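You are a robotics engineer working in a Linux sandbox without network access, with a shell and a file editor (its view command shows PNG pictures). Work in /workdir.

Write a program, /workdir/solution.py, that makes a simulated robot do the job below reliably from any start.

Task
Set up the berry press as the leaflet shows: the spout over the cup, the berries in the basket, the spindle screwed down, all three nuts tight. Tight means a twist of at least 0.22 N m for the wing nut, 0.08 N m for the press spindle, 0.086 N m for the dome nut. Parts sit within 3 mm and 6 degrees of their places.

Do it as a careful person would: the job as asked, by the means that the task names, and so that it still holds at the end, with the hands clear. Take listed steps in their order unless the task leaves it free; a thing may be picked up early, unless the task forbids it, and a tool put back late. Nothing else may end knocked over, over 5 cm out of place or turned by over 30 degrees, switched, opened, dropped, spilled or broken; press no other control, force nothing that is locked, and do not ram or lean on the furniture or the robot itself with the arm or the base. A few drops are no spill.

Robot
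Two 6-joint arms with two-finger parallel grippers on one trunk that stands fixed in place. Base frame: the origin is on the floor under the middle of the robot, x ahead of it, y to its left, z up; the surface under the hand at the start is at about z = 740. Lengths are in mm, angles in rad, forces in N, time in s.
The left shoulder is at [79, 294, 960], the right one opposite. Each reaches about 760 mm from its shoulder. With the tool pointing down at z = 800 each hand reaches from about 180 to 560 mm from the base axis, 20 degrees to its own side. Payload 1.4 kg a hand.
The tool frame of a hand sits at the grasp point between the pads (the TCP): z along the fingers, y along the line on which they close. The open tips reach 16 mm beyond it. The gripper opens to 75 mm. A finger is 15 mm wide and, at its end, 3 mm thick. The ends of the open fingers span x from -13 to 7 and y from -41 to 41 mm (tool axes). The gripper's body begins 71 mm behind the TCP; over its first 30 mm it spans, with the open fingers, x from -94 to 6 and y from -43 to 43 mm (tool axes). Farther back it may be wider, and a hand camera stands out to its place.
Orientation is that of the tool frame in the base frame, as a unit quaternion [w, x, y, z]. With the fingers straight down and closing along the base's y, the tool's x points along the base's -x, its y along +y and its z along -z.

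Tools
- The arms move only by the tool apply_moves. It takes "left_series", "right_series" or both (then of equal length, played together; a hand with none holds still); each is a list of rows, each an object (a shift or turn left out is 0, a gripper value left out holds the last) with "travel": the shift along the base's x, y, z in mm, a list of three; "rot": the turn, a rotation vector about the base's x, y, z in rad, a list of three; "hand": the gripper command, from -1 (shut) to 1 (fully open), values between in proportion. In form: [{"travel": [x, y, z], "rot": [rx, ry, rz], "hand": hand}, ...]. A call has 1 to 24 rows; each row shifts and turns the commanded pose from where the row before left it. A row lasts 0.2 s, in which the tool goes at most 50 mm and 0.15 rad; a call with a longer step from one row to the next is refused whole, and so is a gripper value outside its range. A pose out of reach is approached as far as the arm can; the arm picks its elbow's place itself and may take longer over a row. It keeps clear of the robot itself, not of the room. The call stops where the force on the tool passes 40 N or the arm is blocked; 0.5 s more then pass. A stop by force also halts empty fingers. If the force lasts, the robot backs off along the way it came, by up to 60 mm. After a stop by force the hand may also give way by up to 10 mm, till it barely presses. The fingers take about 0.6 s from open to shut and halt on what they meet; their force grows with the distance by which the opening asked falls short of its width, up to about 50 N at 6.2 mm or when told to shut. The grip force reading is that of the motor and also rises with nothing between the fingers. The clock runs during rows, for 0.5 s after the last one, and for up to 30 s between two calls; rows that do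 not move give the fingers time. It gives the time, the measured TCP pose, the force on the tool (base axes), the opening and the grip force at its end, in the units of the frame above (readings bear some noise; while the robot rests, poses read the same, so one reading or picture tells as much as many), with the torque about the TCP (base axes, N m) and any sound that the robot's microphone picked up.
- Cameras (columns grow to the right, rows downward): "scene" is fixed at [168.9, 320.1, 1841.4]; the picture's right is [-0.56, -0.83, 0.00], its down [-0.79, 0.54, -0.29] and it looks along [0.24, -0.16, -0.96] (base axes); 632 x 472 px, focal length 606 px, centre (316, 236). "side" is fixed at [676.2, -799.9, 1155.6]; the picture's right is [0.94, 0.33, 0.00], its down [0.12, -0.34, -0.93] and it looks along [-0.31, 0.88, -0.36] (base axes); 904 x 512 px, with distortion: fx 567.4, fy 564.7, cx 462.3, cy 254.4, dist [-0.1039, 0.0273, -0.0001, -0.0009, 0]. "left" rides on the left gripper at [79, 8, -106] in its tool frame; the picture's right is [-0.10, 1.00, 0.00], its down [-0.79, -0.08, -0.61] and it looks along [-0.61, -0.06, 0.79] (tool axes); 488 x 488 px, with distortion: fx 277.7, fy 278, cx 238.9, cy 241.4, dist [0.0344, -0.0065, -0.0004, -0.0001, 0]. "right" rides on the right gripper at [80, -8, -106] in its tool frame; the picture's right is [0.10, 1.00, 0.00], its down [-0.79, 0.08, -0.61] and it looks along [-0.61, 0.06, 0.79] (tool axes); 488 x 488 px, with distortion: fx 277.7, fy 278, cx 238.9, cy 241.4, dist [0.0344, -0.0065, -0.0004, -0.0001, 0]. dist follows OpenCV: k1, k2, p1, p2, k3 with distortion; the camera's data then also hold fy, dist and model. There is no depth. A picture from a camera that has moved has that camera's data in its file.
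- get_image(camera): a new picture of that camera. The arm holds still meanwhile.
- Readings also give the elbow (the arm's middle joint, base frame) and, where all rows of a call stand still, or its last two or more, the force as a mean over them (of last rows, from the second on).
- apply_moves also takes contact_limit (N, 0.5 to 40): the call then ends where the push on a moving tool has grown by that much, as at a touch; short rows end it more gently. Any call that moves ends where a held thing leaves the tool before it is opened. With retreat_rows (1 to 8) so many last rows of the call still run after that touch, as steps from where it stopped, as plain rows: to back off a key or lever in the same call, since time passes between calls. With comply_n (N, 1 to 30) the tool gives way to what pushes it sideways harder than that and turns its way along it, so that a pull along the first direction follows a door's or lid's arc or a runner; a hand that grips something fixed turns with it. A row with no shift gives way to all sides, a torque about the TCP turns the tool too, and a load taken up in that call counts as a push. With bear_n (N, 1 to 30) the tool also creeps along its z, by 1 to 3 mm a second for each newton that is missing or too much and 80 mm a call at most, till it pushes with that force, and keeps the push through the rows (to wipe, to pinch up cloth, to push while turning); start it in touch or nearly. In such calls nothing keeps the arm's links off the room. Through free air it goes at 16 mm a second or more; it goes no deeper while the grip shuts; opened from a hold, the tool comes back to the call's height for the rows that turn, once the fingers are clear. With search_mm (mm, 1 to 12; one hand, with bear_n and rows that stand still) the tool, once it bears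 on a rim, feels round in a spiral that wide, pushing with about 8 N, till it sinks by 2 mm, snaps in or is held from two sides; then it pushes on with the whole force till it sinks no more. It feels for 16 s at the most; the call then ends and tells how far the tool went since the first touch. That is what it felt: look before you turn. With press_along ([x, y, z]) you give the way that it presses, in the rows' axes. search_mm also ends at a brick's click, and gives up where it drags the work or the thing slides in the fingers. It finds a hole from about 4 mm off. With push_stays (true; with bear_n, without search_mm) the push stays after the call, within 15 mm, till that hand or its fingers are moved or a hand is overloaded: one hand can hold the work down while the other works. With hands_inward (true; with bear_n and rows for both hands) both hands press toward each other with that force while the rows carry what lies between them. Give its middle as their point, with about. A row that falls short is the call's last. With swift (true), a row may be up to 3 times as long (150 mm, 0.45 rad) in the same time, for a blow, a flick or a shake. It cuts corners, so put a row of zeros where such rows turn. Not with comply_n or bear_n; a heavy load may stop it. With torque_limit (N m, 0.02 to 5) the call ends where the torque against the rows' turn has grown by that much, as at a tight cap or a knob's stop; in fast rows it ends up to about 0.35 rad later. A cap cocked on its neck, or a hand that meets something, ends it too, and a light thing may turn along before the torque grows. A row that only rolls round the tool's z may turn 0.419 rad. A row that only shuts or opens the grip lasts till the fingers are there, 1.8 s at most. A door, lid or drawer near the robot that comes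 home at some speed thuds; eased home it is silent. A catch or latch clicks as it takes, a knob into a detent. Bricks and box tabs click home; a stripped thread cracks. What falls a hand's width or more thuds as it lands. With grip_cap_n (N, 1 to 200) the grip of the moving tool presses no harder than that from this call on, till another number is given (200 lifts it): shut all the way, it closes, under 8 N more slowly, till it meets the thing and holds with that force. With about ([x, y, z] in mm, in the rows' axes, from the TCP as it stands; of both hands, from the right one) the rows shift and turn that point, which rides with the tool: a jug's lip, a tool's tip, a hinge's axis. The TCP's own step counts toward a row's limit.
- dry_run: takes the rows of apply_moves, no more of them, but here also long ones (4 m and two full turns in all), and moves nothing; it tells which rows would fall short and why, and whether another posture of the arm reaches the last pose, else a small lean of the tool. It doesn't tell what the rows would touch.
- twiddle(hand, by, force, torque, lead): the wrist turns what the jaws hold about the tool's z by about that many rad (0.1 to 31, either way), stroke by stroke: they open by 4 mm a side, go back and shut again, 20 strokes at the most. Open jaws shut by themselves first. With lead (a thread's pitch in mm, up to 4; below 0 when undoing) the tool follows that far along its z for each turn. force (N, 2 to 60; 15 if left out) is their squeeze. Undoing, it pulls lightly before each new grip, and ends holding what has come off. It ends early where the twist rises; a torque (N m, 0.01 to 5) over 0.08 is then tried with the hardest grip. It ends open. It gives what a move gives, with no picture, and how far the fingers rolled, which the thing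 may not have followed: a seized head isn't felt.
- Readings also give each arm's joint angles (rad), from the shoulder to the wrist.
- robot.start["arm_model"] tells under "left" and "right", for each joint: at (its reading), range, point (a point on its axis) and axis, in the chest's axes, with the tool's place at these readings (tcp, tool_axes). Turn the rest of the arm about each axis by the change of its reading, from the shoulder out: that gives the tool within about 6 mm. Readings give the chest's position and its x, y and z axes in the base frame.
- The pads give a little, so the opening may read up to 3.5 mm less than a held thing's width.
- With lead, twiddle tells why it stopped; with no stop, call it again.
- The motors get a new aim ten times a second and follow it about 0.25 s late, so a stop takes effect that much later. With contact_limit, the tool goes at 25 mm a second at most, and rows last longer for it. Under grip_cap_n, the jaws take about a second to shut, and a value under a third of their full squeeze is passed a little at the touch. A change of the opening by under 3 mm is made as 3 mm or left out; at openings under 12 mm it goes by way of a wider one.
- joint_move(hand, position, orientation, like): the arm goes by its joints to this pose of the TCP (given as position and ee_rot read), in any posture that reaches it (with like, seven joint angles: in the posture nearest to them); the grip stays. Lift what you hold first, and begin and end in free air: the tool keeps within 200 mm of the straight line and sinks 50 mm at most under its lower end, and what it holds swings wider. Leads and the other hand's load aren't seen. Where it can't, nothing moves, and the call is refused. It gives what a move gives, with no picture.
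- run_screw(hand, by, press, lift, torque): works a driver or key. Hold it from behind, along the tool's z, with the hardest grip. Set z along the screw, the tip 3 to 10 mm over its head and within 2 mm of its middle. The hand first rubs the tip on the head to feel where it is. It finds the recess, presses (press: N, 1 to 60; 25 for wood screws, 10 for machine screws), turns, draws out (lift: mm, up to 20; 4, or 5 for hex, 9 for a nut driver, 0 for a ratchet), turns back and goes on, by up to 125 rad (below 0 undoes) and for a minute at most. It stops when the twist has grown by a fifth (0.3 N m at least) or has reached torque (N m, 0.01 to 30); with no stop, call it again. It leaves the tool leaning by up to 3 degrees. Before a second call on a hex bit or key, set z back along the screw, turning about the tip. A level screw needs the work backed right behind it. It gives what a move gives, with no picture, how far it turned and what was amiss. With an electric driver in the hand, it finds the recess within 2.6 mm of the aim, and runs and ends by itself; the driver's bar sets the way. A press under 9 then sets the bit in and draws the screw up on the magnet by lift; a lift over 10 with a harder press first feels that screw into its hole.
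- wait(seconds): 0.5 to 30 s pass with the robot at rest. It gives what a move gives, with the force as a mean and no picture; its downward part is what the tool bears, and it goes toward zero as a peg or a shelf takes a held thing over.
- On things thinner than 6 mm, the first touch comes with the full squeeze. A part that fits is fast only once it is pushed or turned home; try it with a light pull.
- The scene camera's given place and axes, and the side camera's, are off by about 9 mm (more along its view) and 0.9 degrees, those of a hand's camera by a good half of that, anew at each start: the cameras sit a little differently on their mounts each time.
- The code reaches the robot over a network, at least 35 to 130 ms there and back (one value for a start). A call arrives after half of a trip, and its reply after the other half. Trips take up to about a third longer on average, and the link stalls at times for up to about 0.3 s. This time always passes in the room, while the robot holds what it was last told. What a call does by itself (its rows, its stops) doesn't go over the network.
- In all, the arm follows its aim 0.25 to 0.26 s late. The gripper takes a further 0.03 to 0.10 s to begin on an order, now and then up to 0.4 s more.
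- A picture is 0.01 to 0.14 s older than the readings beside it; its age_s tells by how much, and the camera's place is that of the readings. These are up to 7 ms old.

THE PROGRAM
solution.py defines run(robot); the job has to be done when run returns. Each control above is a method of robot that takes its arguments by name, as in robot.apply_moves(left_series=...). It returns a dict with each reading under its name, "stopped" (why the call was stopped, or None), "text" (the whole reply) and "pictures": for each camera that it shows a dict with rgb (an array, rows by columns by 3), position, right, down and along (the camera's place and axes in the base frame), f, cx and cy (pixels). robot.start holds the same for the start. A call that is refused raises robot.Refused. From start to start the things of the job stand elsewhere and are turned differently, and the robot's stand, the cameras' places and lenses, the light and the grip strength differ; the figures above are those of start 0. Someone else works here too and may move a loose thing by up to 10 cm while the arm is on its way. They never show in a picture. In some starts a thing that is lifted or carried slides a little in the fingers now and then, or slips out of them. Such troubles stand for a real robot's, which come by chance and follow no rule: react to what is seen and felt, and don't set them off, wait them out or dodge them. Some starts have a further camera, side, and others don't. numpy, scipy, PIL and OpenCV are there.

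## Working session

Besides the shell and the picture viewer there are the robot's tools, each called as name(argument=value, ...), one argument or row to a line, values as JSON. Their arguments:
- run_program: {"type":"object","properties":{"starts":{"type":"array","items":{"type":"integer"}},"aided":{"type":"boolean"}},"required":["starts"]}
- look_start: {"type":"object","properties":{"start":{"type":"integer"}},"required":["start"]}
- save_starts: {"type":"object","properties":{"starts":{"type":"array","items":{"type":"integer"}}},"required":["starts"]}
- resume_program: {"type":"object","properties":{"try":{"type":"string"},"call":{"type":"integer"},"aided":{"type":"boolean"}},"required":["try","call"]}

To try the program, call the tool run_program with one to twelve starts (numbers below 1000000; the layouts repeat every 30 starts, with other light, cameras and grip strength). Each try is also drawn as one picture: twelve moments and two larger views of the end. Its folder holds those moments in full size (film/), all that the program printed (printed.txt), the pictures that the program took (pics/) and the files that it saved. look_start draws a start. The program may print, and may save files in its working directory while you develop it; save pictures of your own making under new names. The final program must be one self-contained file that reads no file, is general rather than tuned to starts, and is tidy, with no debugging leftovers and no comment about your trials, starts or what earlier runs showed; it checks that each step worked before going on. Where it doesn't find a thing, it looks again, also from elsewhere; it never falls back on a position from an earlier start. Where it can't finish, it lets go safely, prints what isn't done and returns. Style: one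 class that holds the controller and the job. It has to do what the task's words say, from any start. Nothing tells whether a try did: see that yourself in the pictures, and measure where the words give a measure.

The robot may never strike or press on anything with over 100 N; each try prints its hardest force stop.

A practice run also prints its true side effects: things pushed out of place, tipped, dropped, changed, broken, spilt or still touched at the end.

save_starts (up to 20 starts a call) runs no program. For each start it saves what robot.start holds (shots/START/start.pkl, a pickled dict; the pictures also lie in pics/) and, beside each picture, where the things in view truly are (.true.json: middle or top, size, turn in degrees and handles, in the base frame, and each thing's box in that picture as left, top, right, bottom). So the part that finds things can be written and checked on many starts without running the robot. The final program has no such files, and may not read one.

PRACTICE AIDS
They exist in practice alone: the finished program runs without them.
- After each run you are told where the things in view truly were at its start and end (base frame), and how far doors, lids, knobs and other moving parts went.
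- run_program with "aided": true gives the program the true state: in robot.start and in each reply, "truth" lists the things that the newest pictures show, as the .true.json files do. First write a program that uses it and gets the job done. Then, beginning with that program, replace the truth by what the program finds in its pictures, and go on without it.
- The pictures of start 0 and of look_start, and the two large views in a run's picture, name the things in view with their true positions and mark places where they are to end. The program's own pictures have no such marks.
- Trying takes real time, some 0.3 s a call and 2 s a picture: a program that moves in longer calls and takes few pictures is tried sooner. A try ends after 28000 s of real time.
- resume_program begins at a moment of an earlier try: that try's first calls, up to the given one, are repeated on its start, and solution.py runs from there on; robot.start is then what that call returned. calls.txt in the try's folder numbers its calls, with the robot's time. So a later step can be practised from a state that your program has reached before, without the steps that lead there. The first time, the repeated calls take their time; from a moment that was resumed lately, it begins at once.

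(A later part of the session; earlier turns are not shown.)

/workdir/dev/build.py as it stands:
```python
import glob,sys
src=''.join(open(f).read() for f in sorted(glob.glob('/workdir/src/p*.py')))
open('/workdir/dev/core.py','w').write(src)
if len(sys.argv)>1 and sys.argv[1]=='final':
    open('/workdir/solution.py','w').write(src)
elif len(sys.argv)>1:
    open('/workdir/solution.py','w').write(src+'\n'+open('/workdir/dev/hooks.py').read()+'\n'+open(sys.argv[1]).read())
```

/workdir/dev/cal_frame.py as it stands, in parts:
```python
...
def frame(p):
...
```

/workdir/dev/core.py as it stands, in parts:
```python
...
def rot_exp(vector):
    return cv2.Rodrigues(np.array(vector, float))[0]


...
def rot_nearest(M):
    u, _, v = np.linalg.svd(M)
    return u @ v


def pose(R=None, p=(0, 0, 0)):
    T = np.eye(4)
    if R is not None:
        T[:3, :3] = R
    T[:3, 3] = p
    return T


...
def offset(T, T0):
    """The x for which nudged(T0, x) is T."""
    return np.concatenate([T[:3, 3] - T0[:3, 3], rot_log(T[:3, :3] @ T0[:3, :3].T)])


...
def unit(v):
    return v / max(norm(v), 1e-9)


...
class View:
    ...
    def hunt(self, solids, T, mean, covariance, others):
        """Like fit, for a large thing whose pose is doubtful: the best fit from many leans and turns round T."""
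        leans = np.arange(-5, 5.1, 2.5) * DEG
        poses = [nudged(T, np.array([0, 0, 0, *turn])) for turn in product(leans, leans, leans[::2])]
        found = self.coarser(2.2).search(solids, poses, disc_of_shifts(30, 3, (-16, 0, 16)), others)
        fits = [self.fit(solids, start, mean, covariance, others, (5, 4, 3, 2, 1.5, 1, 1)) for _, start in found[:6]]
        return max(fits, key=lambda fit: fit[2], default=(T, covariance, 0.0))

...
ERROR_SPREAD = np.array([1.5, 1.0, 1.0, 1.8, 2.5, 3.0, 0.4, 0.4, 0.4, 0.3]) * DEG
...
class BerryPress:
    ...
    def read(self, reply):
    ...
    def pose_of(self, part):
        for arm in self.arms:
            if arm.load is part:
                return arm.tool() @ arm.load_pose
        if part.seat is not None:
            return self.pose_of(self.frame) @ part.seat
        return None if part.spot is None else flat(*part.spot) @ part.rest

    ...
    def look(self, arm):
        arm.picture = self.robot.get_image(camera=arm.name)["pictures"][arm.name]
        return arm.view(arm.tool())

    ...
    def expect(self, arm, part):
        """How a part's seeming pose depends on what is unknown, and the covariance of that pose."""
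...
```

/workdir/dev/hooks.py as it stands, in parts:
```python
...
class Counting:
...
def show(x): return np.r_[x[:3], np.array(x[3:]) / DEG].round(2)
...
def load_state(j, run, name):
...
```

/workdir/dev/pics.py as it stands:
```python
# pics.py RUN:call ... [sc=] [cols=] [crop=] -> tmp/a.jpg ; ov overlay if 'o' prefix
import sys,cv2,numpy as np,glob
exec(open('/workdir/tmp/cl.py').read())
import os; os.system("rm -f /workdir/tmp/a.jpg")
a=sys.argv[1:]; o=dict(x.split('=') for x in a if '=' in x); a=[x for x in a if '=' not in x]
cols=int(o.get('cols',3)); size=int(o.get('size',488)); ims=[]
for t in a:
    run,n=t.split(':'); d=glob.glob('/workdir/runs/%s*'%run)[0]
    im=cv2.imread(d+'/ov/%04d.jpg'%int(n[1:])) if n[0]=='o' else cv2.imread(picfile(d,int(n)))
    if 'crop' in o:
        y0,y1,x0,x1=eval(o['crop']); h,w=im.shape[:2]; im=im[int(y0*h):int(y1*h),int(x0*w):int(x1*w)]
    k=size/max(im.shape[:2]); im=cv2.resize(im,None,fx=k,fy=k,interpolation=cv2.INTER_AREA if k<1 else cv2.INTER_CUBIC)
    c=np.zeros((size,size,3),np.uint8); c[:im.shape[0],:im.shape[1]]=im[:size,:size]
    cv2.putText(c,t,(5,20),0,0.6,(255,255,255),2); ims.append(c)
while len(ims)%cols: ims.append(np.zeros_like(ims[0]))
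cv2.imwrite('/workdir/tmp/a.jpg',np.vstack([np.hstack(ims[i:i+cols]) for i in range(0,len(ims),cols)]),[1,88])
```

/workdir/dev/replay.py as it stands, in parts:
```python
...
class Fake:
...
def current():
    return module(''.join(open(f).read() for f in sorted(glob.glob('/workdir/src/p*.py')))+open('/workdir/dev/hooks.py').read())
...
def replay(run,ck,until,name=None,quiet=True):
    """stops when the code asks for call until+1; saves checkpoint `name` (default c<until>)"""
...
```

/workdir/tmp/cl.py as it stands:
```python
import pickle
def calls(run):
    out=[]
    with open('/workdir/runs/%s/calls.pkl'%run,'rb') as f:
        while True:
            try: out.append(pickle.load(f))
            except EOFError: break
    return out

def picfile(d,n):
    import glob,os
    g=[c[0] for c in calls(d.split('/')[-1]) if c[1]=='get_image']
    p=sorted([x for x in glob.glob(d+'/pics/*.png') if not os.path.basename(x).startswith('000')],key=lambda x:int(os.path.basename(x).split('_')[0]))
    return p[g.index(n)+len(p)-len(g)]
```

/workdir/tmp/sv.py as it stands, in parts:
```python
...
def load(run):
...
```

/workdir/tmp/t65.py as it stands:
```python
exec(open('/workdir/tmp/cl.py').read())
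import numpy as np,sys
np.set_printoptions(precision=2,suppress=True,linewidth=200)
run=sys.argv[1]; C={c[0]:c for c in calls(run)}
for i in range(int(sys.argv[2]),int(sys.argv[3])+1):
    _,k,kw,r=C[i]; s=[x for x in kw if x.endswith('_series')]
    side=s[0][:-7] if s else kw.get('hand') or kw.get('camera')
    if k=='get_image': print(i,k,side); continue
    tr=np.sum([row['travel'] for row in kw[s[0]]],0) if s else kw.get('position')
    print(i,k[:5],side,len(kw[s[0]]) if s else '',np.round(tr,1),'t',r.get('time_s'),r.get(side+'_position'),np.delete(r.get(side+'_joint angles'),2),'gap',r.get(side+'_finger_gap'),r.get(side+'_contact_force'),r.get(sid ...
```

```bash
cd /workdir && head -110 runs/050_start115/out.txt | cut -c1-200
```

```text
   find frame 5.1 frame  [564.01  51.65]
   find frame 1.8 frame same [561.84  49.25]
   find yoke 5.2 yoke  [ 527.69 -187.68]
   find berries 1.3 berries  [436.27 587.68]
   find handle 2.0 handle  [365.39 160.7 ]
   find pan 0.1 pan  [383.78 483.1 ]
   find wing 2.8 wing 1  [379.56 -82.85]
   find dome 2.6 dome  [253.4   -4.22]
   find cup 1.8 cup  [280.38 316.73]
   find plate 3.5 plate  [ 282.55 -225.86]
   find disc 1.5 disc  [270.11 461.19]
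   find wing 1.3 wing 2  [238.93 232.15]
   find spindle 0.8 spindle  [225.43 185.79]
   find basket 0.6 basket  [465.46 315.86]
   find basket 0.4 None  [408.37 510.08]
mount 0.9601931296374118
mount 0.9616589203389829
   find frame 1.0 frame same [541.76  70.59]
   see 0013 frame share 0.74 chi 2.5 [-18.67   6.24 -21.04   1.44   3.54  -1.07] 
   find frame 5.2 frame same [567.32  48.31]
   see 0015 frame share 0.74 chi 2.4 [ 0.04  2.2  -1.52  0.43  1.   -0.19] 
   find frame 4.9 frame same [576.61  46.73]
   see 0018 frame share 0.71 chi 0.7 [-0.37 -0.84 -0.22  0.19  0.18 -0.05] 
CAL [ 0.08 -0.42 -0.48 -3.25 -0.35  1.72  0.57 -0.1  -0.08  0.03] [577.54  48.8    2.71]
   find frame 5.0 frame same [569.71  54.08]
   see 0021 frame share 0.66 chi 7.5 [-7.86  5.19 -0.43 -0.65 -1.46 -0.67] 
   find frame 4.3 frame same [568.69  37.37]
   see 0023 frame share 0.62 chi 2.2 [-0.27  1.93  1.9   0.21 -0.13 -0.34] 
   find frame 5.1 frame same [569.72  32.04]
   see 0026 frame share 0.62 chi 2.7 [ 1.32 -2.58  0.93  0.03  0.02 -0.29] 
CAL [-2.93 -0.38  0.4   1.51 -2.01 -1.38  0.47  0.08  0.01 -0.03] [568.82  34.22   2.67]
LOOK left [ 162.77  308.99 1088.77] 85.8 {'holder': 0.0, 'leaflet': 0.0, 'cup': 1.5, 'pan': np.float64(0.0), 'disc': np.float64(1.5), 'basket': np.float64(0.6), 'berries': np.float64(1.3), 'plate': 1.
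   find holder 2.7 holder  [398.73  23.11]
   see 0029 holder share 0.89 chi 0.3 [ 0.14 -0.18 -1.36  0.09  0.12  0.05] 
   find berries 2.6 berries same [454.67 574.74]
   see 0029 berries share 0.81 chi 0.3 [13.37  4.31  0.36  0.02 -0.05 -0.01] 
   find handle 3.6 handle same [367.11 144.19]
   see 0029 handle share 0.80 chi 0.0 [-2.68  0.59 -0.05 -0.01  0.04 -1.2 ] 
   find pan 1.6 pan same [396.76 469.42]
   see 0029 pan share 0.71 chi 0.0 [-0.02 -0.   -0.15 -0.01  0.02  0.  ] 
   find cup 4.9 cup same [286.15 304.81]
   see 0029 cup share 0.75 chi 0.3 [ 1.47  5.52  0.72 -0.02 -0.09 -0.03] 
   find wing 4.9 wing 2 same [243.46 217.71]
   see 0029 wing 2 share 0.75 chi 5.0 [-0.5   3.33 -0.24  0.02  0.   19.23] 
   find disc 4.3 disc same [281.38 447.73]
   see 0029 disc share 0.74 chi 0.4 [ 5.98  3.36 -0.78 -0.06  0.07 -0.01] 
   find dome 0.2 dome  [415.67  42.7 ]
   find basket 3.1 basket same [475.23 303.14]
   see 0029 basket share 0.72 chi 0.1 [ 0.36 -0.01 -0.44  0.    0.09  0.  ] 
   find spindle 2.9 spindle  [194.89  81.02]
   see 0029 spindle share 0.52 chi 0.0 [-0.1   0.46 -0.31  0.03 -0.01 -0.01] 
LOOK right [ 183.77 -163.55 1088.61] 110.0 {'holder': np.float64(2.7), 'leaflet': 0.0, 'pan': np.float64(1.6), 'plate': 1.5, 'yoke': 1.5, 'wing 1': 1.5, 'spindle': np.float64(2.9), 'dome': 1.5}
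   find frame 1.8 frame same [561.54  35.78]
   see 0032 frame share 0.61 chi 5.0 [-5.67  3.98 -1.54  0.13  0.37  0.32] 
   find holder 3.4 holder same [400.13  29.44]
   see 0032 holder share 0.85 chi 4.0 [-0.12  6.73  0.91  0.2  -0.05  0.03] 
   find yoke 5.2 yoke same [ 521.37 -204.76]
   see 0032 yoke share 0.83 chi 0.3 [-11.51   0.4   -0.23   0.03   0.02  -2.  ] 
   find wing 4.2 wing 1 same [375.13 -94.59]
   see 0032 wing 1 share 0.69 chi 0.3 [-9.51  5.56 -0.31 -0.01  0.04  2.02] 
   find dome 4.6 dome same [248.7  -13.89]
   see 0032 dome share 0.63 chi 0.3 [-9.53  7.72 -0.16 -0.02 -0.    0.01] 
   find plate 5.0 plate same [ 270.61 -237.66]
   see 0032 plate share 0.73 chi 0.6 [-16.76   5.67  -0.06  -0.08   0.04   0.02] 
   find spindle 0.1 spindle  [799.53 225.28]
LOOK left [ 300.39  449.17 1088.77] 123.5 {'leaflet': 0.0, 'pan': np.float64(1.6), 'spindle': np.float64(2.9)}
   find berries 4.2 berries same [454.17 573.77]
   see 0035 berries share 0.77 chi 0.2 [-1.19 -0.73 -0.49 -0.03  0.09 -0.04] 
   find pan 5.1 pan same [395.77 468.01]
   see 0035 pan share 0.72 chi 0.4 [-1.49 -1.13  0.11 -0.06  0.09  0.03] 
   find basket 3.2 basket same [474.38 301.38]
   see 0035 basket share 0.76 chi 0.9 [-1.43 -1.33 -0.36 -0.03  0.29 -0.4 ] 
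LOOK left [ 307.08  230.05 1088.77] 136.8 {'leaflet': 0.0, 'spindle': np.float64(2.9)}
   find frame 2.1 frame same [567.27  32.26]
   see 0037 frame share 0.78 chi 0.6 [-1.26 -0.68 -0.56 -0.03  0.18  0.01] 
   find holder 4.0 holder same [401.16  24.99]
   see 0037 holder share 0.85 chi 0.8 [ 2.37 -0.01  0.17  0.04 -0.11  0.12] 
   find handle 5.1 handle same [369.66 146.67]
   see 0037 handle share 0.79 chi 1.9 [ 1.72  3.1   0.08  0.16 -0.03 -0.02] 
   find yoke 2.8 yoke same [ 523.16 -208.48]
   see 0037 yoke share 0.90 chi 0.8 [ 0.73 -1.94  1.65 -0.17 -0.04  0.11] 
   find wing 3.0 wing 1 same [376.22 -98.35]
   see 0037 wing 1 share 0.67 chi 0.8 [ 0.32 -2.29  1.1  -0.16 -0.09 -0.27] 
   find dome 3.7 dome same [249.36 -18.45]
   see 0037 dome share 0.76 chi 1.2 [ 0.43 -3.12  0.71 -0.17 -0.08  0.06] 
   find spindle 1.3 spindle same [204.37  81.95]
   see 0037 spindle share 0.53 chi 2.7 [ 2.65  2.53 -0.41  0.14 -0.07  0.51] 
LOOK right [ 412.22 -287.28 1060.93] 149.4 {'leaflet': 0.0}
   find frame 3.6 frame same [566.69  30.02]
   see 0041 frame share 0.63 chi 1.0 [-1.83 -1.07 -1.8  -0.17  0.2   0.07] 
   find holder 3.4 holder same [400.31  26.28]
   see 0041 holder share 0.81 chi 0.2 [ 0.67  0.14 -0.45 -0.03 -0.04 -0.02] 
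   find handle 2.4 handle same [369.46 145.7 ]
   see 0041 handle share 0.79 chi 0.1 [ 0.26  0.64  0.3   0.02  0.01 -0.04] 
   find yoke 3.9 yoke same [ 521.99 -207.77]
   see 0041 yoke share 0.77 chi 0.3 [ 0.81 -0.75  0.36  0.02 -0.09  0.05] 
   find pan 0.1 pan same [400.99 464.2 ]
   find wing 4.7 wing 1 same [375.16 -96.57]
   see 0041 wing 1 share 0.71 chi 0.2 [ 0.18 -0.07 -0.19 -0.02 -0.03 -0.35] 
   find cup 1.6 cup same [289.33 304.85]
   see 0041 cup share 0.71 chi 0.3 [ 1.94  0.68  0.53  0.07 -0.06 -0.04] 
   find disc 1.1 disc same [284.43 444.38]
   see 0041 disc share 0.67 chi 0.0 [ 0.35 -0.29 -0.53 -0.04 -0.01 -0.01] 
   find basket 0.5 basket same [477.38 301.59]
LOOK left [ 129.95  547.08 1088.77] 159.2 {'leaflet': 0.0}
   find berries 3.0 berries same [456.08 573.8 ]
   see 0044 berries share 0.74 chi 0.0 [-0.03  0.46  0.11  0.03 -0.02  0.  ] 
   find pan 4.2 pan same [397.3  468.43]
   see 0044 pan share 0.67 chi 0.1 [-0.39  0.28 -0.12  0.02  0.01  0.06] 
   find disc 4.3 disc same [282.36 444.8 ]
```

```bash
cd /workdir && awk '/CHECKPOINT survey/{f=1} f' runs/050_start114/out.txt | head -70 | cut -c1-200
```

```text
CHECKPOINT survey call 39 t 150.3
SPOTS {'frame': ([564.5, 60.6, -3.1], np.float64(31.2)), 'holder': ([545.1, -122.5, -0.0], np.float64(7.5)), 'leaflet': ([815.3, 349.4, -1.6], np.float64(4.8)), 'cup': ([465.7, 262.3, -0.0], np.float6
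PLAN cup left last lean 15 15 [ 0.26  1.2   0.78  1.14  1.33 -1.28] 150.3
   pinpoint [(7.0, array([5.43, 2.09, 0.  ])), (5.0, array([5.44, 2.09, 0.  ]))]
   see 0042 cup share 0.81 chi 0.1 [-0.12  0.01 -0.28  0.01  0.03 -0.01] 
   land [1.55 1.35 0.28]
   at grasp [-1.55 -1.35 -0.28  0.01  0.45 -0.04]
   gap 44.8 [-1.75 -1.46 -0.26  0.03  0.34 -0.15] [ 1.1  0.2 -0.4]
   vantage 160 160 [0. 0. 0.]
   hunt 0.55 0.68
   RECAL [ 0.77  1.05  0.11 -0.06  0.65 -0.18]
   see 0047 frame share 0.68 chi 0.2 [ 5.33  1.4  -0.21 -0.25  0.21 -0.05] 
   see 0048 frame share 0.68 chi 1.7 [ 0.94  0.07  1.66  0.17 -0.08  0.14] 
   see 0048 cup share 0.81 chi 0.0 [-0.2  -0.86  0.09 -0.39 -0.03  0.  ] ERR [ 0.94 -0.4   1.44] tilt 0
   see 0048 cup share 0.74 chi 0.0 [-0.27  0.38 -0.36  0.33 -0.33 -0.  ] ERR [ 0.81 -1.77 -0.21] tilt 0
   line up [ 7.81  1.92  1.41  0.42 -0.19  0.2 ]
   see 0050 frame share 0.66 chi 3.3 [ 1.44  2.38  0.39  0.18 -0.19  0.25] 
   see 0050 cup share 0.80 chi 0.0 [-0.19 -0.88  0.08 -0.39  0.02  0.  ] ERR [ 1.22 -0.6   1.29] tilt 1
   see 0050 cup share 0.74 chi 0.0 [-0.35  0.3  -0.5   0.3  -0.19  0.  ] ERR [ 1.04 -2.03 -0.49] tilt 1
   line up [ 1.52  1.37  0.49 -0.21 -0.32  0.12]
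   work in 0 0 [1.2  0.33 0.9 ] [ 1.51 -0.67  0.49 -0.36 -0.04  0.15] entry 3.5 [-9.   1.4  3.5]
   see 0053 frame share 0.66 chi 2.2 [ 0.42  1.41 -0.53  0.38  0.12  0.11] 
   see 0053 cup share 0.83 chi 0.0 [-0.25 -1.22  0.1  -0.95  0.12  0.  ] ERR [ 1.5  -0.91  1.15] tilt 0
   see 0053 cup share 0.84 chi 0.0 [-0.34 -0.31 -0.04 -1.16  0.15 -0.  ] ERR [ 1.45 -1.13  1.  ] tilt 0
   seen [ 1.7  -0.51  0.73 -1.2  -0.17  0.21]
   see 0056 frame share 0.68 chi 2.2 [ 1.98  0.12  1.68 -0.13 -0.23  0.08] 
   see 0056 cup share 0.83 chi 0.0 [-0.4  -0.56  0.68 -0.67  0.01 -0.  ] ERR [ 1.35 -0.63  0.98] tilt 0
   SEAT cup [ 0.41  0.55  0.68  0.67  0.   90.28]
CHECKPOINT cup_done call 56 t 184.3
cpu 102
PLAN pan left last lean 35 35 [ 0.29  0.98  1.13  0.52  1.33 -0.4 ] 184.3
   pinpoint [(4.3, array([6.16, 1.3 , 0.  ])), (0.8, array([ 6.14,  1.38, -0.01])), (0.5, array([ 6.02,  1.52, -1.7 ]))]
   see 0059 pan share 0.58 chi 0.5 [-0.02  0.04 -1.27  0.06  0.28  0.02] 
   land [-22.55   1.36 -24.34]
   land [-17.64  -1.1  -23.2 ]
   land [-17.39  -0.83 -22.53]
   at grasp [17.39  0.83 22.53 -0.29 -9.61 -0.57]
   gap 44.2 [ 19.58   0.25  24.36  -0.48 -10.31  -0.74] [-1.5 -0.2  0.2]
Trouble: the fingers missed the pan
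   find frame 5.0 frame same [555.    72.98]
   find leaflet 3.5 leaflet same [813.55 361.23]
   find berries 1.4 berries same [402.95 458.61]
   find yoke 4.2 yoke same [ 680.2  -332.71]
   find handle 1.4 handle same [ 415.39 -177.53]
   find pan 3.2 pan same [595.75 300.6 ]
   find holder 0.5 holder same [ 538.24 -113.7 ]
   find dome 1.4 dome same [ 417.21 -348.39]
   find plate 1.5 plate same [341.49  35.16]
   find disc 0.9 disc same [371.79 323.4 ]
   find basket 1.3 basket same [613.8 575.9]
   find spindle 1.5 spindle same [441.8  -37.87]
LOOK left [413.49 377.89 974.22] 221.3 {'pan': 1.5}
   find frame 3.2 frame same [568.72  57.68]
   see 0073 frame share 0.74 chi 1.2 [-2.24 -1.68 -0.29  0.    0.07 -0.19] 
   find pan 5.2 pan same [615.81 281.91]
   see 0073 pan share 0.70 chi 1.3 [ 20.38 -18.84   0.1    0.03   0.06  -0.35] 
PLAN pan left last lean -12 -12 [0.28 1.1  0.9  1.19 1.37 1.62] 221.3
   pinpoint [(4.4, array([ 4.91, -6.54,  0.  ])), (0.5, array([ 4.9 , -6.55, -0.65])), (0.5, array([ 4.89, -6.56, -1.46]))]
   see 0076 pan share 0.67 chi 1.4 [ 0.13  0.11  1.59 -0.15 -0.19  0.03] 
   land [ 0.03  0.64 -3.3 ]
   land [ 0.13  1.05 -3.2 ]
   land [-0.63 -1.2  -3.05]
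   at grasp [ 0.63  1.2   3.05 -0.06 -0.27 -0.17]
   gap 5.1 [ 1.89  0.96  3.72 -0.12 -0.53 -0.21] [0.6 0.1 0.7]
   vantage 289 289 [0. 0. 0.]
   hunt 0.28 0.70
   RECAL [  0.43 -14.79   5.34  -0.66   0.16  -0.09]
   see 0084 frame share 0.70 chi 0.6 [ -3.12 -12.26   4.15  -0.44   0.3   -0.07] 
   see 0085 frame share 0.70 chi 0.2 [ 0.77 -0.18  0.61 -0.09 -0.07  0.02] 
   spout 0.01 12.0
```

```bash
cd /workdir && awk '/CHECKPOINT survey/{f=1} f' runs/050_start115/out.txt | head -70 | cut -c1-200
```

```text
CHECKPOINT survey call 48 t 166.5
SPOTS {'frame': ([568.9, 32.2, 2.7], np.float64(39.3)), 'holder': ([400.2, 25.6, 0.0], np.float64(13.5)), 'leaflet': ([494.7, -179.5, 1.5], np.float64(1.0)), 'cup': ([288.0, 305.0, 0.0], np.float64(9.
PLAN cup left last lean 35 35 [ 0.2   1.26  0.69  0.91  1.06 -0.96] 166.5
   pinpoint [(-3.9, array([7.76, 8.7 , 0.  ])), (2.2, array([30.84, 41.58,  0.  ]))]
   see 0051 cup share 0.44 chi 0.2 [ 0.85  1.38  0.25  0.11 -0.08  0.04] 
PLAN cup left last lean 35 35 [ 0.2   1.26  0.69  0.91  1.06 -0.96] 178.3
   pinpoint [(8.4, array([10.84, 17.37,  0.  ])), (6.3, array([10.84, 17.22,  0.  ]))]
   see 0053 cup share 0.80 chi 1.0 [-0.11 -0.54 -0.07  0.29  0.08 -0.27] 
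   pinpoint [(8.9, array([-0.43,  1.  ,  0.  ])), (6.8, array([-0.43,  0.8 ,  0.  ]))]
   see 0055 cup share 0.80 chi 1.2 [-0.   -0.45  0.15  0.32  0.04 -0.09] 
   land [0.81 0.23 0.35]
   at grasp [-0.81 -0.23 -0.35  0.07  0.21 -0.15]
   gap 44.2 [-2.61 -0.38 -0.59  0.07  0.65 -0.18] [ 0.1 -1.   0.5]
   vantage 202 202 [0. 0. 0.]
   see 0061 frame share 0.70 chi 8.6 [ 3.5   0.22 -0.45  0.2  -0.07  0.37] 
   see 0062 frame share 0.70 chi 4.3 [ 2.49  0.71 -0.25  0.15 -0.11  0.3 ] 
   see 0062 cup share 0.87 chi 0.0 [ 0.22 -0.31 -0.9  -0.17 -0.55 -0.  ] ERR [ 2.6  -1.4   0.46] tilt 1
   see 0062 cup share 0.88 chi 0.0 [-0.07  0.56  0.18 -0.18 -0.6   0.  ] ERR [ 2.66 -1.68  0.34] tilt 1
   line up [ 4.05  0.22  0.35 -0.19  0.42  0.3 ]
   see 0064 frame share 0.70 chi 20.3 [ 5.46  2.57 -0.23  0.12 -0.24  0.65] 
   see 0064 cup share 0.87 chi 0.0 [ 0.19 -0.29 -0.93 -0.1  -0.51 -0.  ] ERR [ 2.59 -0.58 -0.48] tilt 1
   see 0064 cup share 0.88 chi 0.0 [-0.09  0.54  0.14 -0.11 -0.57 -0.  ] ERR [ 2.65 -0.89 -0.62] tilt 1
   line up [ 2.94  1.41  4.29  0.01 -0.76  0.35]
   work in 0 0 [-0.34 -1.04 -0.68] [-0.54 -2.88 -1.8   0.2   0.12  0.21] entry 3.5 [-5.9  1.   3.8]
   see 0067 frame share 0.71 chi 4.8 [ 0.91  0.68 -2.07  0.18  0.12  0.23] 
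   see 0067 cup share 0.87 chi 0.0 [ 0.26 -0.29 -0.83 -0.34 -0.64  0.  ] ERR [ 1.88 -1.09  0.56] tilt 1
   see 0067 cup share 0.88 chi 0.0 [ 0.03  0.33  0.2  -0.39 -0.71  0.  ] ERR [ 2.01 -1.59  0.39] tilt 1
   seen [ 2.19 -1.02  0.25 -0.13 -0.35  0.55]
   hunt 0.10 0.69
   RECAL [-13.16   5.07 -17.88   0.39   4.18  -0.13]
   see 0070 frame share 0.69 chi 3.0 [-12.17   4.77 -16.94   0.35   3.99  -0.12] 
   see 0070 cup share 0.80 chi 0.0 [ 1.06 -0.72  1.35 -0.56 -0.34 -0.  ] ERR [ 0.56 -0.59  1.65] tilt 0
   SEAT cup [-1.27  0.13  1.35  0.65  0.   60.74]
CHECKPOINT cup_done call 70 t 204.9
cpu 105
PLAN pan left [500. 450. 740.] lean 15 15 [-0.3   0.79  1.66  0.63  1.39 -0.77] 204.9
   pinpoint [(-0.9, array([14.97, 13.17,  0.04])), (-2.2, array([17.23, 12.02,  0.03]))]
   see 0074 pan share 0.30 chi 1.5 [-0.47  2.08  1.64  0.76 -0.38  0.23] 
   pinpoint [(1.4, array([ 2.72, -3.11, -0.05])), (0.0, array([ 2.79, -3.14, -0.05])), (-2.8, array([ 2.67, -2.79,  1.65]))]
   see 0076 pan share 0.32 chi 1.9 [-2.08  3.36  1.61  0.12 -0.07  2.  ] 
   land [  7.97   1.69 -53.17]
   !! call 78 apply_moves stopped: stopped in row 5 (left hand): the force on the tool passed its limit at 46 N (the readings are from after the stop); the commanded pose is now the measured one
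Trouble: the left arm was stopped: stopped in row 5 (left hand): the force on the tool passed its limit at 46 N (the readings are from after the stop); the commanded pose is now the measured one
PLAN pan left [500. 450. 740.] lean 15 15 [-0.47  0.97  1.33  0.73  1.48 -0.41] 230.7
   pinpoint [(0.8, array([-0.81, -1.85, -0.03])), (-1.5, array([-0.73, -4.51,  0.02])), (-2.7, array([-0.66, -4.17, -1.61]))]
   see 0086 pan share 0.39 chi 16.6 [ 0.34  0.75  5.74  0.5  -1.1   0.19] 
   land [ 0.25  1.12 -1.22]
   at grasp [-0.25 -1.12  1.22 -0.27  0.05 -0.19]
   gap 4.0 [-0.05 -1.04  1.46 -0.19 -0.03 -0.2 ] [-0.5 -0.7  0.8]
   fell short [ 4.13  8.25 36.87  1.73 -1.59  0.29] [-0.47  0.88  1.26  0.84  1.49 -0.41]
   fell short [ 4.13  8.36 36.81  1.71 -1.71  0.4 ] [-0.47  0.87  1.27  0.84  1.49 -0.41]
   fell short [ 4.43  8.13 36.76  1.79 -1.83  0.53] [-0.47  0.87  1.27  0.83  1.49 -0.41]
Trouble: the left arm fell short
   fell short [ 2.29  9.74 35.3   2.15 -1.42 -0.02] [-0.45  0.87  1.27  0.82  1.63  0.1 ]
   fell short [ 2.19  9.95 35.5   2.16 -1.42 -0.02] [-0.46  0.87  1.27  0.82  1.63  0.1 ]
   fell short [ 2.39  9.73 35.44  2.18 -1.53 -0.02] [-0.45  0.87  1.27  0.82  1.63  0.1 ]
Trouble: the left arm fell short
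   fell short [17.11  3.36 36.43  0.8  -4.76 -0.02] [-0.46  0.97  1.09  0.9   1.71  0.63]
   fell short [20.18  5.75 29.97  1.29 -5.53 -0.27] [-0.46  0.98  1.11  0.87  1.71  0.62]
   spout 0.38 2.4
   see 0111 pan share 0.45 chi 0.0 [ 0.05 -0.93  2.69 -1.39 -1.31  3.21] ERR [-1.61  2.38 12.28] tilt 1
   spout 0.38 2.4
   see 0111 pan share 0.60 chi 0.0 [-0.8  -0.46  0.12 -2.31 -0.7   3.83] ERR [-2.38  2.53 14.19] tilt 1
   put [-0.24  0.46 10.49 -0.36 -0.43 -0.12] [-4.2 -1.4  4.4]
PLAN pan left last lean 48 48 [ 0.25  1.22  0.78  0.72  0.91 -0.8 ] 276.4
   pinpoint [(-1.0, array([0.04, 7.8 , 0.08])), (-3.8, array([10.22, 18.58,  1.74]))]
   see 0120 pan share 0.24 chi 12.7 [-1.16  6.72  5.53  1.   -1.17  0.11] 
Trouble: the pan is not where it was
   find frame 3.1 frame same [560.36  46.14]
   find holder 1.4 holder same [400.37  38.88]
```

```bash
cd /workdir && python3 tmp/t65.py 050_start114 50 64 | cut -c1-220; python3 tmp/t65.py 050_start115 64 80 | cut -c1-220; grep -n "def rise" -A8 src/p5_control.py
```

```text
50 get_image left
51 apply left 7 [ -0.6   1.3 -16.2] t 176.7 [560.0, 177.6, 770.9] [ 0.25  1.25  0.68  1.2   1.34 -1.29] gap 44.5 [-4.4, 0.3, 2.3] [-0.03, -0.03, 0.0] 
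52 apply left 17 [-4.5 -1.6 -5.2] t 180.8 [560.4, 176.6, 770.5] [ 0.25  1.25  0.67  1.2   1.33 -1.29] gap 44.5 [-9.0, 1.4, 3.5] [0.01, -0.02, 0.01] 
53 get_image left
54 apply left 2 [ 8.  -1.7 14.5] t 182.8 [561.0, 176.7, 771.2] [ 0.24  1.25  0.66  1.21  1.33 -1.29] gap 52.5 [-2.2, 0.5, 0.2] [-0.01, -0.02, 0.05] 
55 apply left 5 [-0.5  0.4 31.1] t 184.3 [559.8, 176.9, 796.2] [ 0.24  1.29  0.49  1.36  1.33 -1.29] gap 52.5 [5.4, -0.9, -0.2] [0.01, -0.02, 0.01] 
56 get_image left
57 apply left 21 [ 46.2 176.1 -15.5] t 190.0 [610.4, 351.1, 798.7] [-0.12  0.93  1.25  0.43  1.38 -0.33] gap 44.5 [-2.8, 0.3, 2.5] [0.02, 0.04, -0.02] 
58 joint left  [606.2 353.  786.1] t 190.8 [610.5, 351.5, 798.9] [-0.13  0.93  1.25  0.43  1.38 -0.33] gap 44.5 [0.3, -0.1, 2.4] [0.06, 0.06, -0.04] 
59 get_image left
60 apply left 9 [  5.4  -2.9 -45.5] t 194.3 [639.1, 351.0, 773.2] [-0.13  1.03  1.2   0.29  1.35 -0.33] gap 44.5 [-2.0, -1.3, 6.5] [-0.1, -0.05, -0.03] 
61 apply left 5 [-14.9   4.8 -14.2] t 195.9 [633.8, 353.2, 771.7] [-0.13  0.99  1.32  0.18  1.35 -0.34] gap 44.2 [0.1, 0.3, 8.6] [-0.15, -0.01, -0.02] 
62 apply left 5 [-11.3  -1.1 -13.3] t 197.5 [633.5, 352.9, 770.8] [-0.13  0.97  1.37  0.12  1.34 -0.33] gap 44.2 [-0.4, -0.1, 10.2] [-0.17, 0.0, -0.07] 
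63 apply left 3 [48.2 -1.  57.7] t 198.6 [635.8, 352.4, 772.5] [-0.13  0.97  1.37  0.1   1.34 -0.33] gap 44.2 [-1.5, -0.2, 0.2] [-0.02, -0.06, 0.01] 
64 joint left  [635.8 352.4 772.5] t 199.4 [636.0, 351.9, 772.6] [-0.13  0.97  1.37  0.1   1.34 -0.33] gap 44.2 [0.5, -0.2, 0.3] [0.0, 0.02, -0.03] 
64 get_image left
65 apply left 7 [  2.6   2.3 -16.6] t 197.8 [606.9, 142.7, 772.4] [ 0.2   1.29  0.63  0.94  1.08 -0.96] gap 44.2 [-2.6, 0.5, 1.8] [-0.02, 0.0, -0.01] 
66 apply left 17 [ -9.7   0.6 -10.7] t 201.8 [606.8, 140.9, 771.3] [ 0.2   1.3   0.61  0.95  1.08 -0.95] gap 44.2 [-5.9, 1.0, 3.8] [-0.1, -0.01, 0.0] 
67 get_image left
68 apply left 2 [10.8 -4.5 18.4] t 203.3 [607.2, 141.3, 769.0] [ 0.2   1.31  0.61  0.95  1.08 -0.95] gap 53.2 [0.1, 0.5, 1.0] [-0.01, -0.02, 0.03] 
69 apply left 5 [-1.6  0.8 27.2] t 204.9 [598.7, 143.3, 780.5] [ 0.2   1.37  0.42  1.13  1.08 -0.95] gap 53.2 [6.4, -0.5, -1.7] [0.0, 0.07, -0.02] 
70 get_image left
71 apply left 24 [-158.   280.5   30.8] t 213.7 [448.5, 419.9, 824.1] [-0.32  0.69  1.51  0.85  1.67  0.59] gap 44.4 [2.7, 1.2, -0.7] [-0.02, -0.05, -0.02] 
72 apply left 8 [-43.3  32.4 -41.2] t 215.8 [409.4, 455.3, 806.1] [-0.41  0.64  1.67  0.79  1.78  0.87] gap 44.6 [1.6, -0.4, 8.6] [0.02, -0.09, -0.04] 
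73 joint left  [403.9 454.6 788.1] t 216.6 [409.8, 455.3, 806.1] [-0.41  0.64  1.67  0.79  1.78  0.87] gap 44.6 [0.1, 0.3, 10.8] [0.05, -0.07, -0.02] 
74 get_image left
75 apply left 4 [16.5 16.6  3.3] t 219.0 [415.3, 464.7, 807.1] [-0.43  0.7   1.57  0.87  1.78  0.89] gap 44.6 [-5.1, -1.9, 5.1] [-0.02, -0.08, 0.0] 
76 get_image left
77 apply left 9 [ -3.4  -3.7 -46.1] t 222.4 [415.2, 466.8, 805.1] [-0.43  0.69  1.58  0.84  1.79  0.86] gap 44.4 [-5.8, -3.4, 27.2] [0.06, -0.18, 0.1] 
78 apply left 5 [ 10.4   0.9 -29.2] t 223.8 [463.9, 481.9, 774.2] [-0.42  0.79  1.55  0.61  1.77  0.89] gap 44.8 [-1.4, -0.8, 2.2] [-0.01, -0.11, -0.02] stopped in row 5 (left hand): the force on the tool passed its limi
79 joint left  [463.9 481.9 774.2] t 224.6 [464.2, 482.2, 774.6] [-0.42  0.79  1.55  0.61  1.77  0.89] gap 44.8 [-0.8, -0.6, 1.3] [-0.01, 0.0, 0.02] 
80 apply left 2 [0.3 0.3 0.4] t 225.8 [464.3, 481.9, 774.7] [-0.42  0.79  1.55  0.61  1.77  0.89] gap 60.8 [1.1, 0.5, 0.0] [-0.01, 0.01, -0.03] 
123:    def rise(self, arm, height):
124-        """Lifts the tool straight up by this much, or as far as the arm reaches with ease."""
125-        poses = np.array([shifted(arm.tool(), h * UP) for h in np.arange(height, 0, -4.0)])
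126-        within = poses[arm.slack(poses) > np.clip(arm.slack(arm.tool()) - 0.06, -0.02, 0.05)] if len(poses) else poses
127-        if len(within):
128-            self.slide(arm, within[0])
129-
130-    def land(self, arm, T, lead=(), tolerance=2.0):
131-        """Follows the readings in lead, then comes down on the pose T; again if it ends too high or aside."""
```

```bash
cd /workdir && cat > tmp/t70.py <<'EOF'
exec(open('/workdir/dev/replay.py').read())
M=current(); globals().update({k:v for k,v in M.items() if k[0]!='_'})
def P(p,q):
    w,*v=unit(np.array(q,float)); return pose(rot_exp(2*np.arctan2(norm(v),w)*unit(np.array(v))),p)
allr=[]
for d in sorted(glob.glob('/workdir/runs/050_*')):
    f=Fake(d.split('/')[-1]); last=None; rel={'left':[],'right':[]}
    for n in sorted(f.C):
        _,k,kw,r=f.C[n]
        if k!='get_image': last=r; continue
        s=kw['camera']
        if s=='scene' or last is None: continue
        if n==70 and '115' in d: print(r.keys(), r['text'])
        j=json.load(open(f.pics[n][:-4]+'.json'))
        C=pose(rot_nearest(np.stack([j['right'],j['down'],j['along']],1)),j['position'])
        rel[s].append((n,inv(P(last[s+'_position'],last[s+'_ee_rot']))@C,last[s+'_joint angles'][3],j.get('age_s')))
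    for s in rel:
        if not rel[s]: continue
        X=np.array([offset(x[1],rel[s][0][1]) for x in rel[s]]); X-=np.median(X,0)
        e=norm(X[:,:3],axis=1); allr+=list(e)
        for x,row,ee in zip(rel[s],X,e):
            if ee>2: print(d[-3:],s,x[0],show(row),'q3 %.2f'%x[2],x[3])
print(np.percentile(allr,[50,80,90,95,99]))
EOF
python3 tmp/t70.py
```

```text
dict_keys(['stopped', 'text', 'taken', 'truth']) taken
115 left 70 [-2.27  2.8  -2.77 -0.48 -0.35  0.42] q3 0.42 0.05
119 left 641 [-0.65 -2.64  0.36  0.   -0.09 -0.04] q3 0.97 0.032
119 left 642 [-0.56 -2.66  0.25  0.04 -0.09 -0.03] q3 0.97 0.027
125 left 252 [-2.29  0.21  0.19  0.07 -0.    0.25] q3 1.47 0.018
[0.55 0.95 1.26 1.47 1.75]
```

```bash
cd /workdir && python3 dev/pics.py 050_start115:o62 050_start115:o67 050_start115:o70 050_start114:o56 size=640 cols=2; python3 - <<'EOF'
exec(open('/workdir/tmp/cl.py').read())
for c in calls('050_start115'):
    if c[0] in (68,69): print(c[2]); print(c[3]['text'])
EOF
```

```text
{'left_series': [{'travel': [10.766649249544912, -4.469671822166504, 18.387549931872968], 'rot': [-0.027020840514208545, -0.04583775071359936, -0.0008097977352698513]}, {'travel': [0.0, 0.0, 0.0], 'rot': [0.0, 0.0, 0.0], 'hand': 0.41333333333333333}], 'grip_cap_n': 200}
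time_s: 203.3
left_position: [607.2, 141.3, 769.0]
left_ee_rot: [0.216, 0.551, 0.787, -0.174]
left_contact_force: [0.1, 0.5, 1.0]
left_moment: [-0.01, -0.02, 0.03]
left_finger_gap: 53.2
left_grasp_force: 0.1
left_joint angles: [0.201, 1.306, 0.0, 0.606, 0.946, 1.08, -0.949]
left_elbow: [329.0, 245.1, 1029.0]
right_position: [278.5, -347.8, 994.8]
right_ee_rot: [0.057, 0.104, 0.993, -0.02]
right_contact_force: [-0.9, 0.1, -1.0]
right_moment: [0.01, -0.01, 0.03]
right_finger_gap: 74.8
right_grasp_force: 0.2
right_joint angles: [-0.195, -0.124, 0.0, 1.871, 1.278, 1.599, 0.012]
right_elbow: [47.0, -297.0, 1222.1]
left joints allow a turn about the tool's z of: [1.047, -0.175]
chest position: [-0.1, 0.1, 960.1]
chest axes: [[1.0, 0.0, 0.0], [0.0, 1.0, 0.0], [0.0, 0.0, 1.0]]
{'left_series': [{'travel': [3.3664298917300357, -0.20034125699396554, 20.089766133162925], 'rot': [-0.006785632638604994, -0.013261560052805814, 0.0006775117137323789]}, {'travel': [-0.15825096799619587, 0.03202634690930495, 11.996651594229661], 'rot': [5.494253803026215e-08, 2.714861565437325e-07, -4.406034850523806e-18]}, {'travel': [-4.877630188213175, 0.9871198797769125, -10.323621000604703], 'rot': [0.006123567704100391, 0.030258228311476468, -3.1006330775802144e-17]}, {'travel': [0.06610132625110055, -0.01337738424285817, 3.59977369401588], 'rot': [1.1933875571277404e-07, 5.896855381355023e-07, -3.4247928514958e-18]}, {'travel': [0.033705095442655875, -0.006821134132252382, 1.8000157733835067], 'rot': [7.717610302833712e-08, 3.813483017394792e-07, 2.608020842682497e-17]}]}
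time_s: 204.9
left_position: [598.7, 143.3, 780.5]
left_ee_rot: [0.19, 0.546, 0.795, -0.185]
left_contact_force: [6.4, -0.5, -1.7]
left_moment: [0.0, 0.07, -0.02]
left_finger_gap: 53.2
left_grasp_force: 0.1
left_joint angles: [0.199, 1.37, 0.0, 0.421, 1.126, 1.08, -0.949]
left_elbow: [333.1, 245.1, 1013.1]
right_position: [278.5, -347.8, 994.9]
right_ee_rot: [0.057, 0.104, 0.993, -0.02]
right_contact_force: [-2.0, 1.0, -0.8]
right_moment: [0.0, -0.04, 0.02]
right_finger_gap: 74.8
right_grasp_force: 0.0
right_joint angles: [-0.195, -0.124, 0.0, 1.869, 1.278, 1.599, 0.012]
right_elbow: [47.0, -297.0, 1222.1]
left joints allow a turn about the tool's z of: [1.047, 0.0]
chest position: [-0.1, 0.1, 960.1]
chest axes: [[1.0, 0.0, 0.0], [0.0, 1.0, 0.0], [0.0, 0.0, 1.0]]
```

View /workdir/tmp/a.jpg

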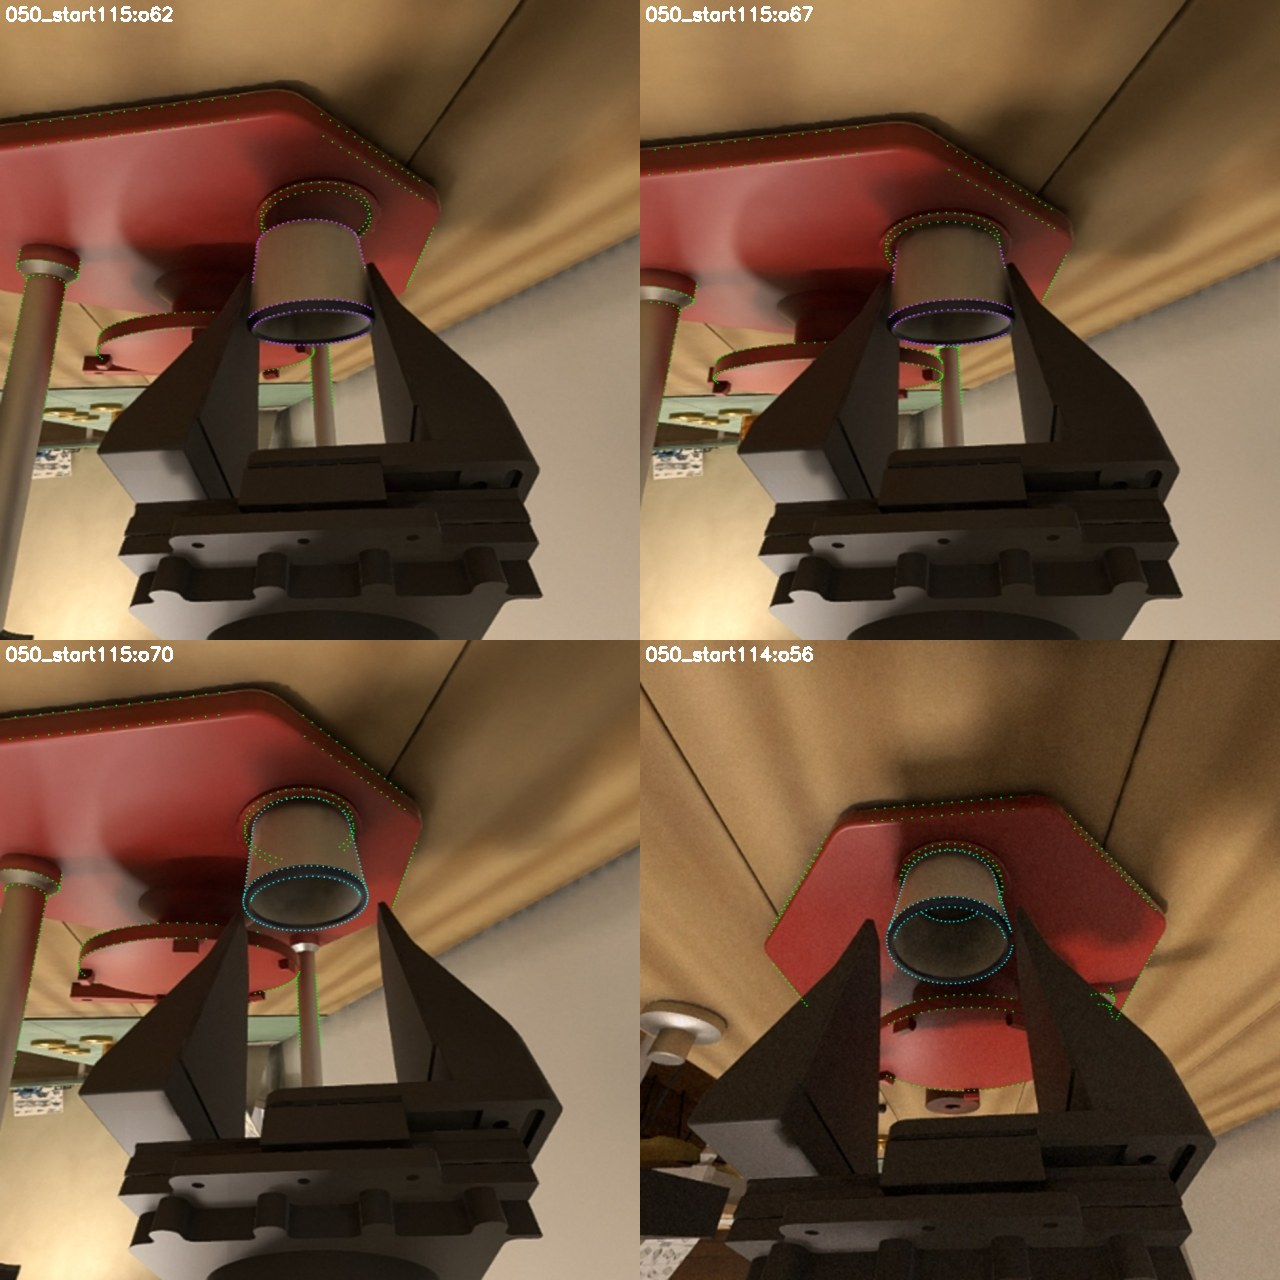

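```bash
cd /workdir && cat > dev/t_x.py <<'EOF'

def run(robot):
    robot = Counting(robot)
    ft = globals()['find_table']; globals()['find_table'] = lambda v: (0, 0, 0)
    robot.start = dict(robot.start); robot.start['pictures'] = pickle.load(open('/workdir/shots/25/start.pkl', 'rb'))['pictures']
    j = BerryPress(robot); load_state(j, '050_start115', 'survey'); j.read(robot.start); arm = j.left
    def status(r): print(r['time_s'], r['left_position'], r['left_joint angles'], r['left_contact_force'], r['left_elbow'], r.get('stopped'))
    def pic():
        v = j.look(arm); p = arm.picture; F = j.pose_of(j.frame)
        H, S = j.expect(arm, j.frame); d = np.zeros(len(j.covariance)); d[arm.slot] = ERROR_SPREAD ** 2
        T, _, sh = v.hunt(j.frame.solids, F, F, S + H * d @ H.T, [])
        print('  PIC', np.round(p['position'], 1), p.get('age_s'), 'share %.2f' % sh, show(offset(T, F)), arm.q)
    status(robot.start); pic()
    for i in range(4):
        status(j.read(robot.wait(seconds=0.5)))
    pic()
    status(j.read(robot.wait(seconds=3))); pic()
    for d in ([-4, 0, 0], [-4, 0, 0], [-4, 0, 0], [-8, 0, 0], [-8, 0, 0], [-15, 0, 0], [15, 0, 0], [8, 0, 0], [8, 0, 0], [4, 0, 0], [4, 0, 0], [4, 0, 0]):
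        status(j.read(robot.apply_moves(left_series=[{'travel': d}, {'travel': [0, 0, 0]}, {'travel': [0, 0, 0]}]))); pic()
EOF
python3 dev/build.py dev/t_x.py
```

```text
(no output)
```

resume_program(
  try="050_start115",
  call=69,
  aided=true,
)

```text
start 115: the program ran to its end; ended at 248 s after 32 calls; force stops 0; side effects: bp cup is still touched; picture: runs/051_start115/film.png
truly, at the start (base frame, mm): berry press frame middle [576.0, 84.0, 830.0], turned 155.0 degrees; enamel juice cup middle [273.0, 316.0, 757.0], turned -144.0 degrees; spouted juice pan middle [382.0, 469.0, 750.0], turned 15.0 degrees; grooved drain disc middle [262.0, 458.0, 745.0], turned -108.0 degrees; perforated press basket middle [461.0, 322.0, 774.0], turned -138.0 degrees; muslin berry parcel middle [430.0, 591.0, 761.0], turned -91.0 degrees; pressing plate middle [277.0, -230.0, 756.0], turned -20.0 degrees; press yoke middle [526.0, -187.0, 750.0], turned -9.0 degrees; cross handle middle [359.0, 160.0, 745.0], turned 131.0 degrees; wing nut middle [375.0, -83.0, 750.0], turned 127.0 degrees; wing nut middle [233.0, 229.0, 750.0], turned -100.0 degrees; press spindle middle [202.0, 124.0, 751.0], turned -172.0 degrees; dome nut middle [246.0, -8.0, 750.0], turned 12.0 degrees; spindle holder middle [395.0, 40.0, 753.0], turned -90.0 degrees
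truly, at the end (base frame, mm): berry press frame middle [576.0, 84.0, 830.0], turned 155.0 degrees; enamel juice cup middle [599.0, 138.0, 769.0], turned 86.0 degrees; spouted juice pan middle [382.0, 469.0, 750.0], turned 15.0 degrees; grooved drain disc middle [262.0, 458.0, 745.0], turned -108.0 degrees; perforated press basket middle [461.0, 322.0, 774.0], turned -138.0 degrees; muslin berry parcel middle [430.0, 591.0, 761.0], turned -91.0 degrees; pressing plate middle [277.0, -230.0, 756.0], turned -20.0 degrees; press yoke middle [526.0, -187.0, 750.0], turned -9.0 degrees; cross handle middle [359.0, 160.0, 745.0], turned 131.0 degrees; wing nut middle [375.0, -83.0, 750.0], turned 127.0 degrees; wing nut middle [233.0, 229.0, 750.0], turned -100.0 degrees; press spindle middle [202.0, 124.0, 751.0], turned -172.0 degrees; dome nut middle [246.0, -8.0, 750.0], turned 12.0 degrees; spindle holder middle [395.0, 40.0, 753.0], turned -90.0 degrees; leaflet middle [660.0, 466.0, 873.0], turned -91.0 degrees
```

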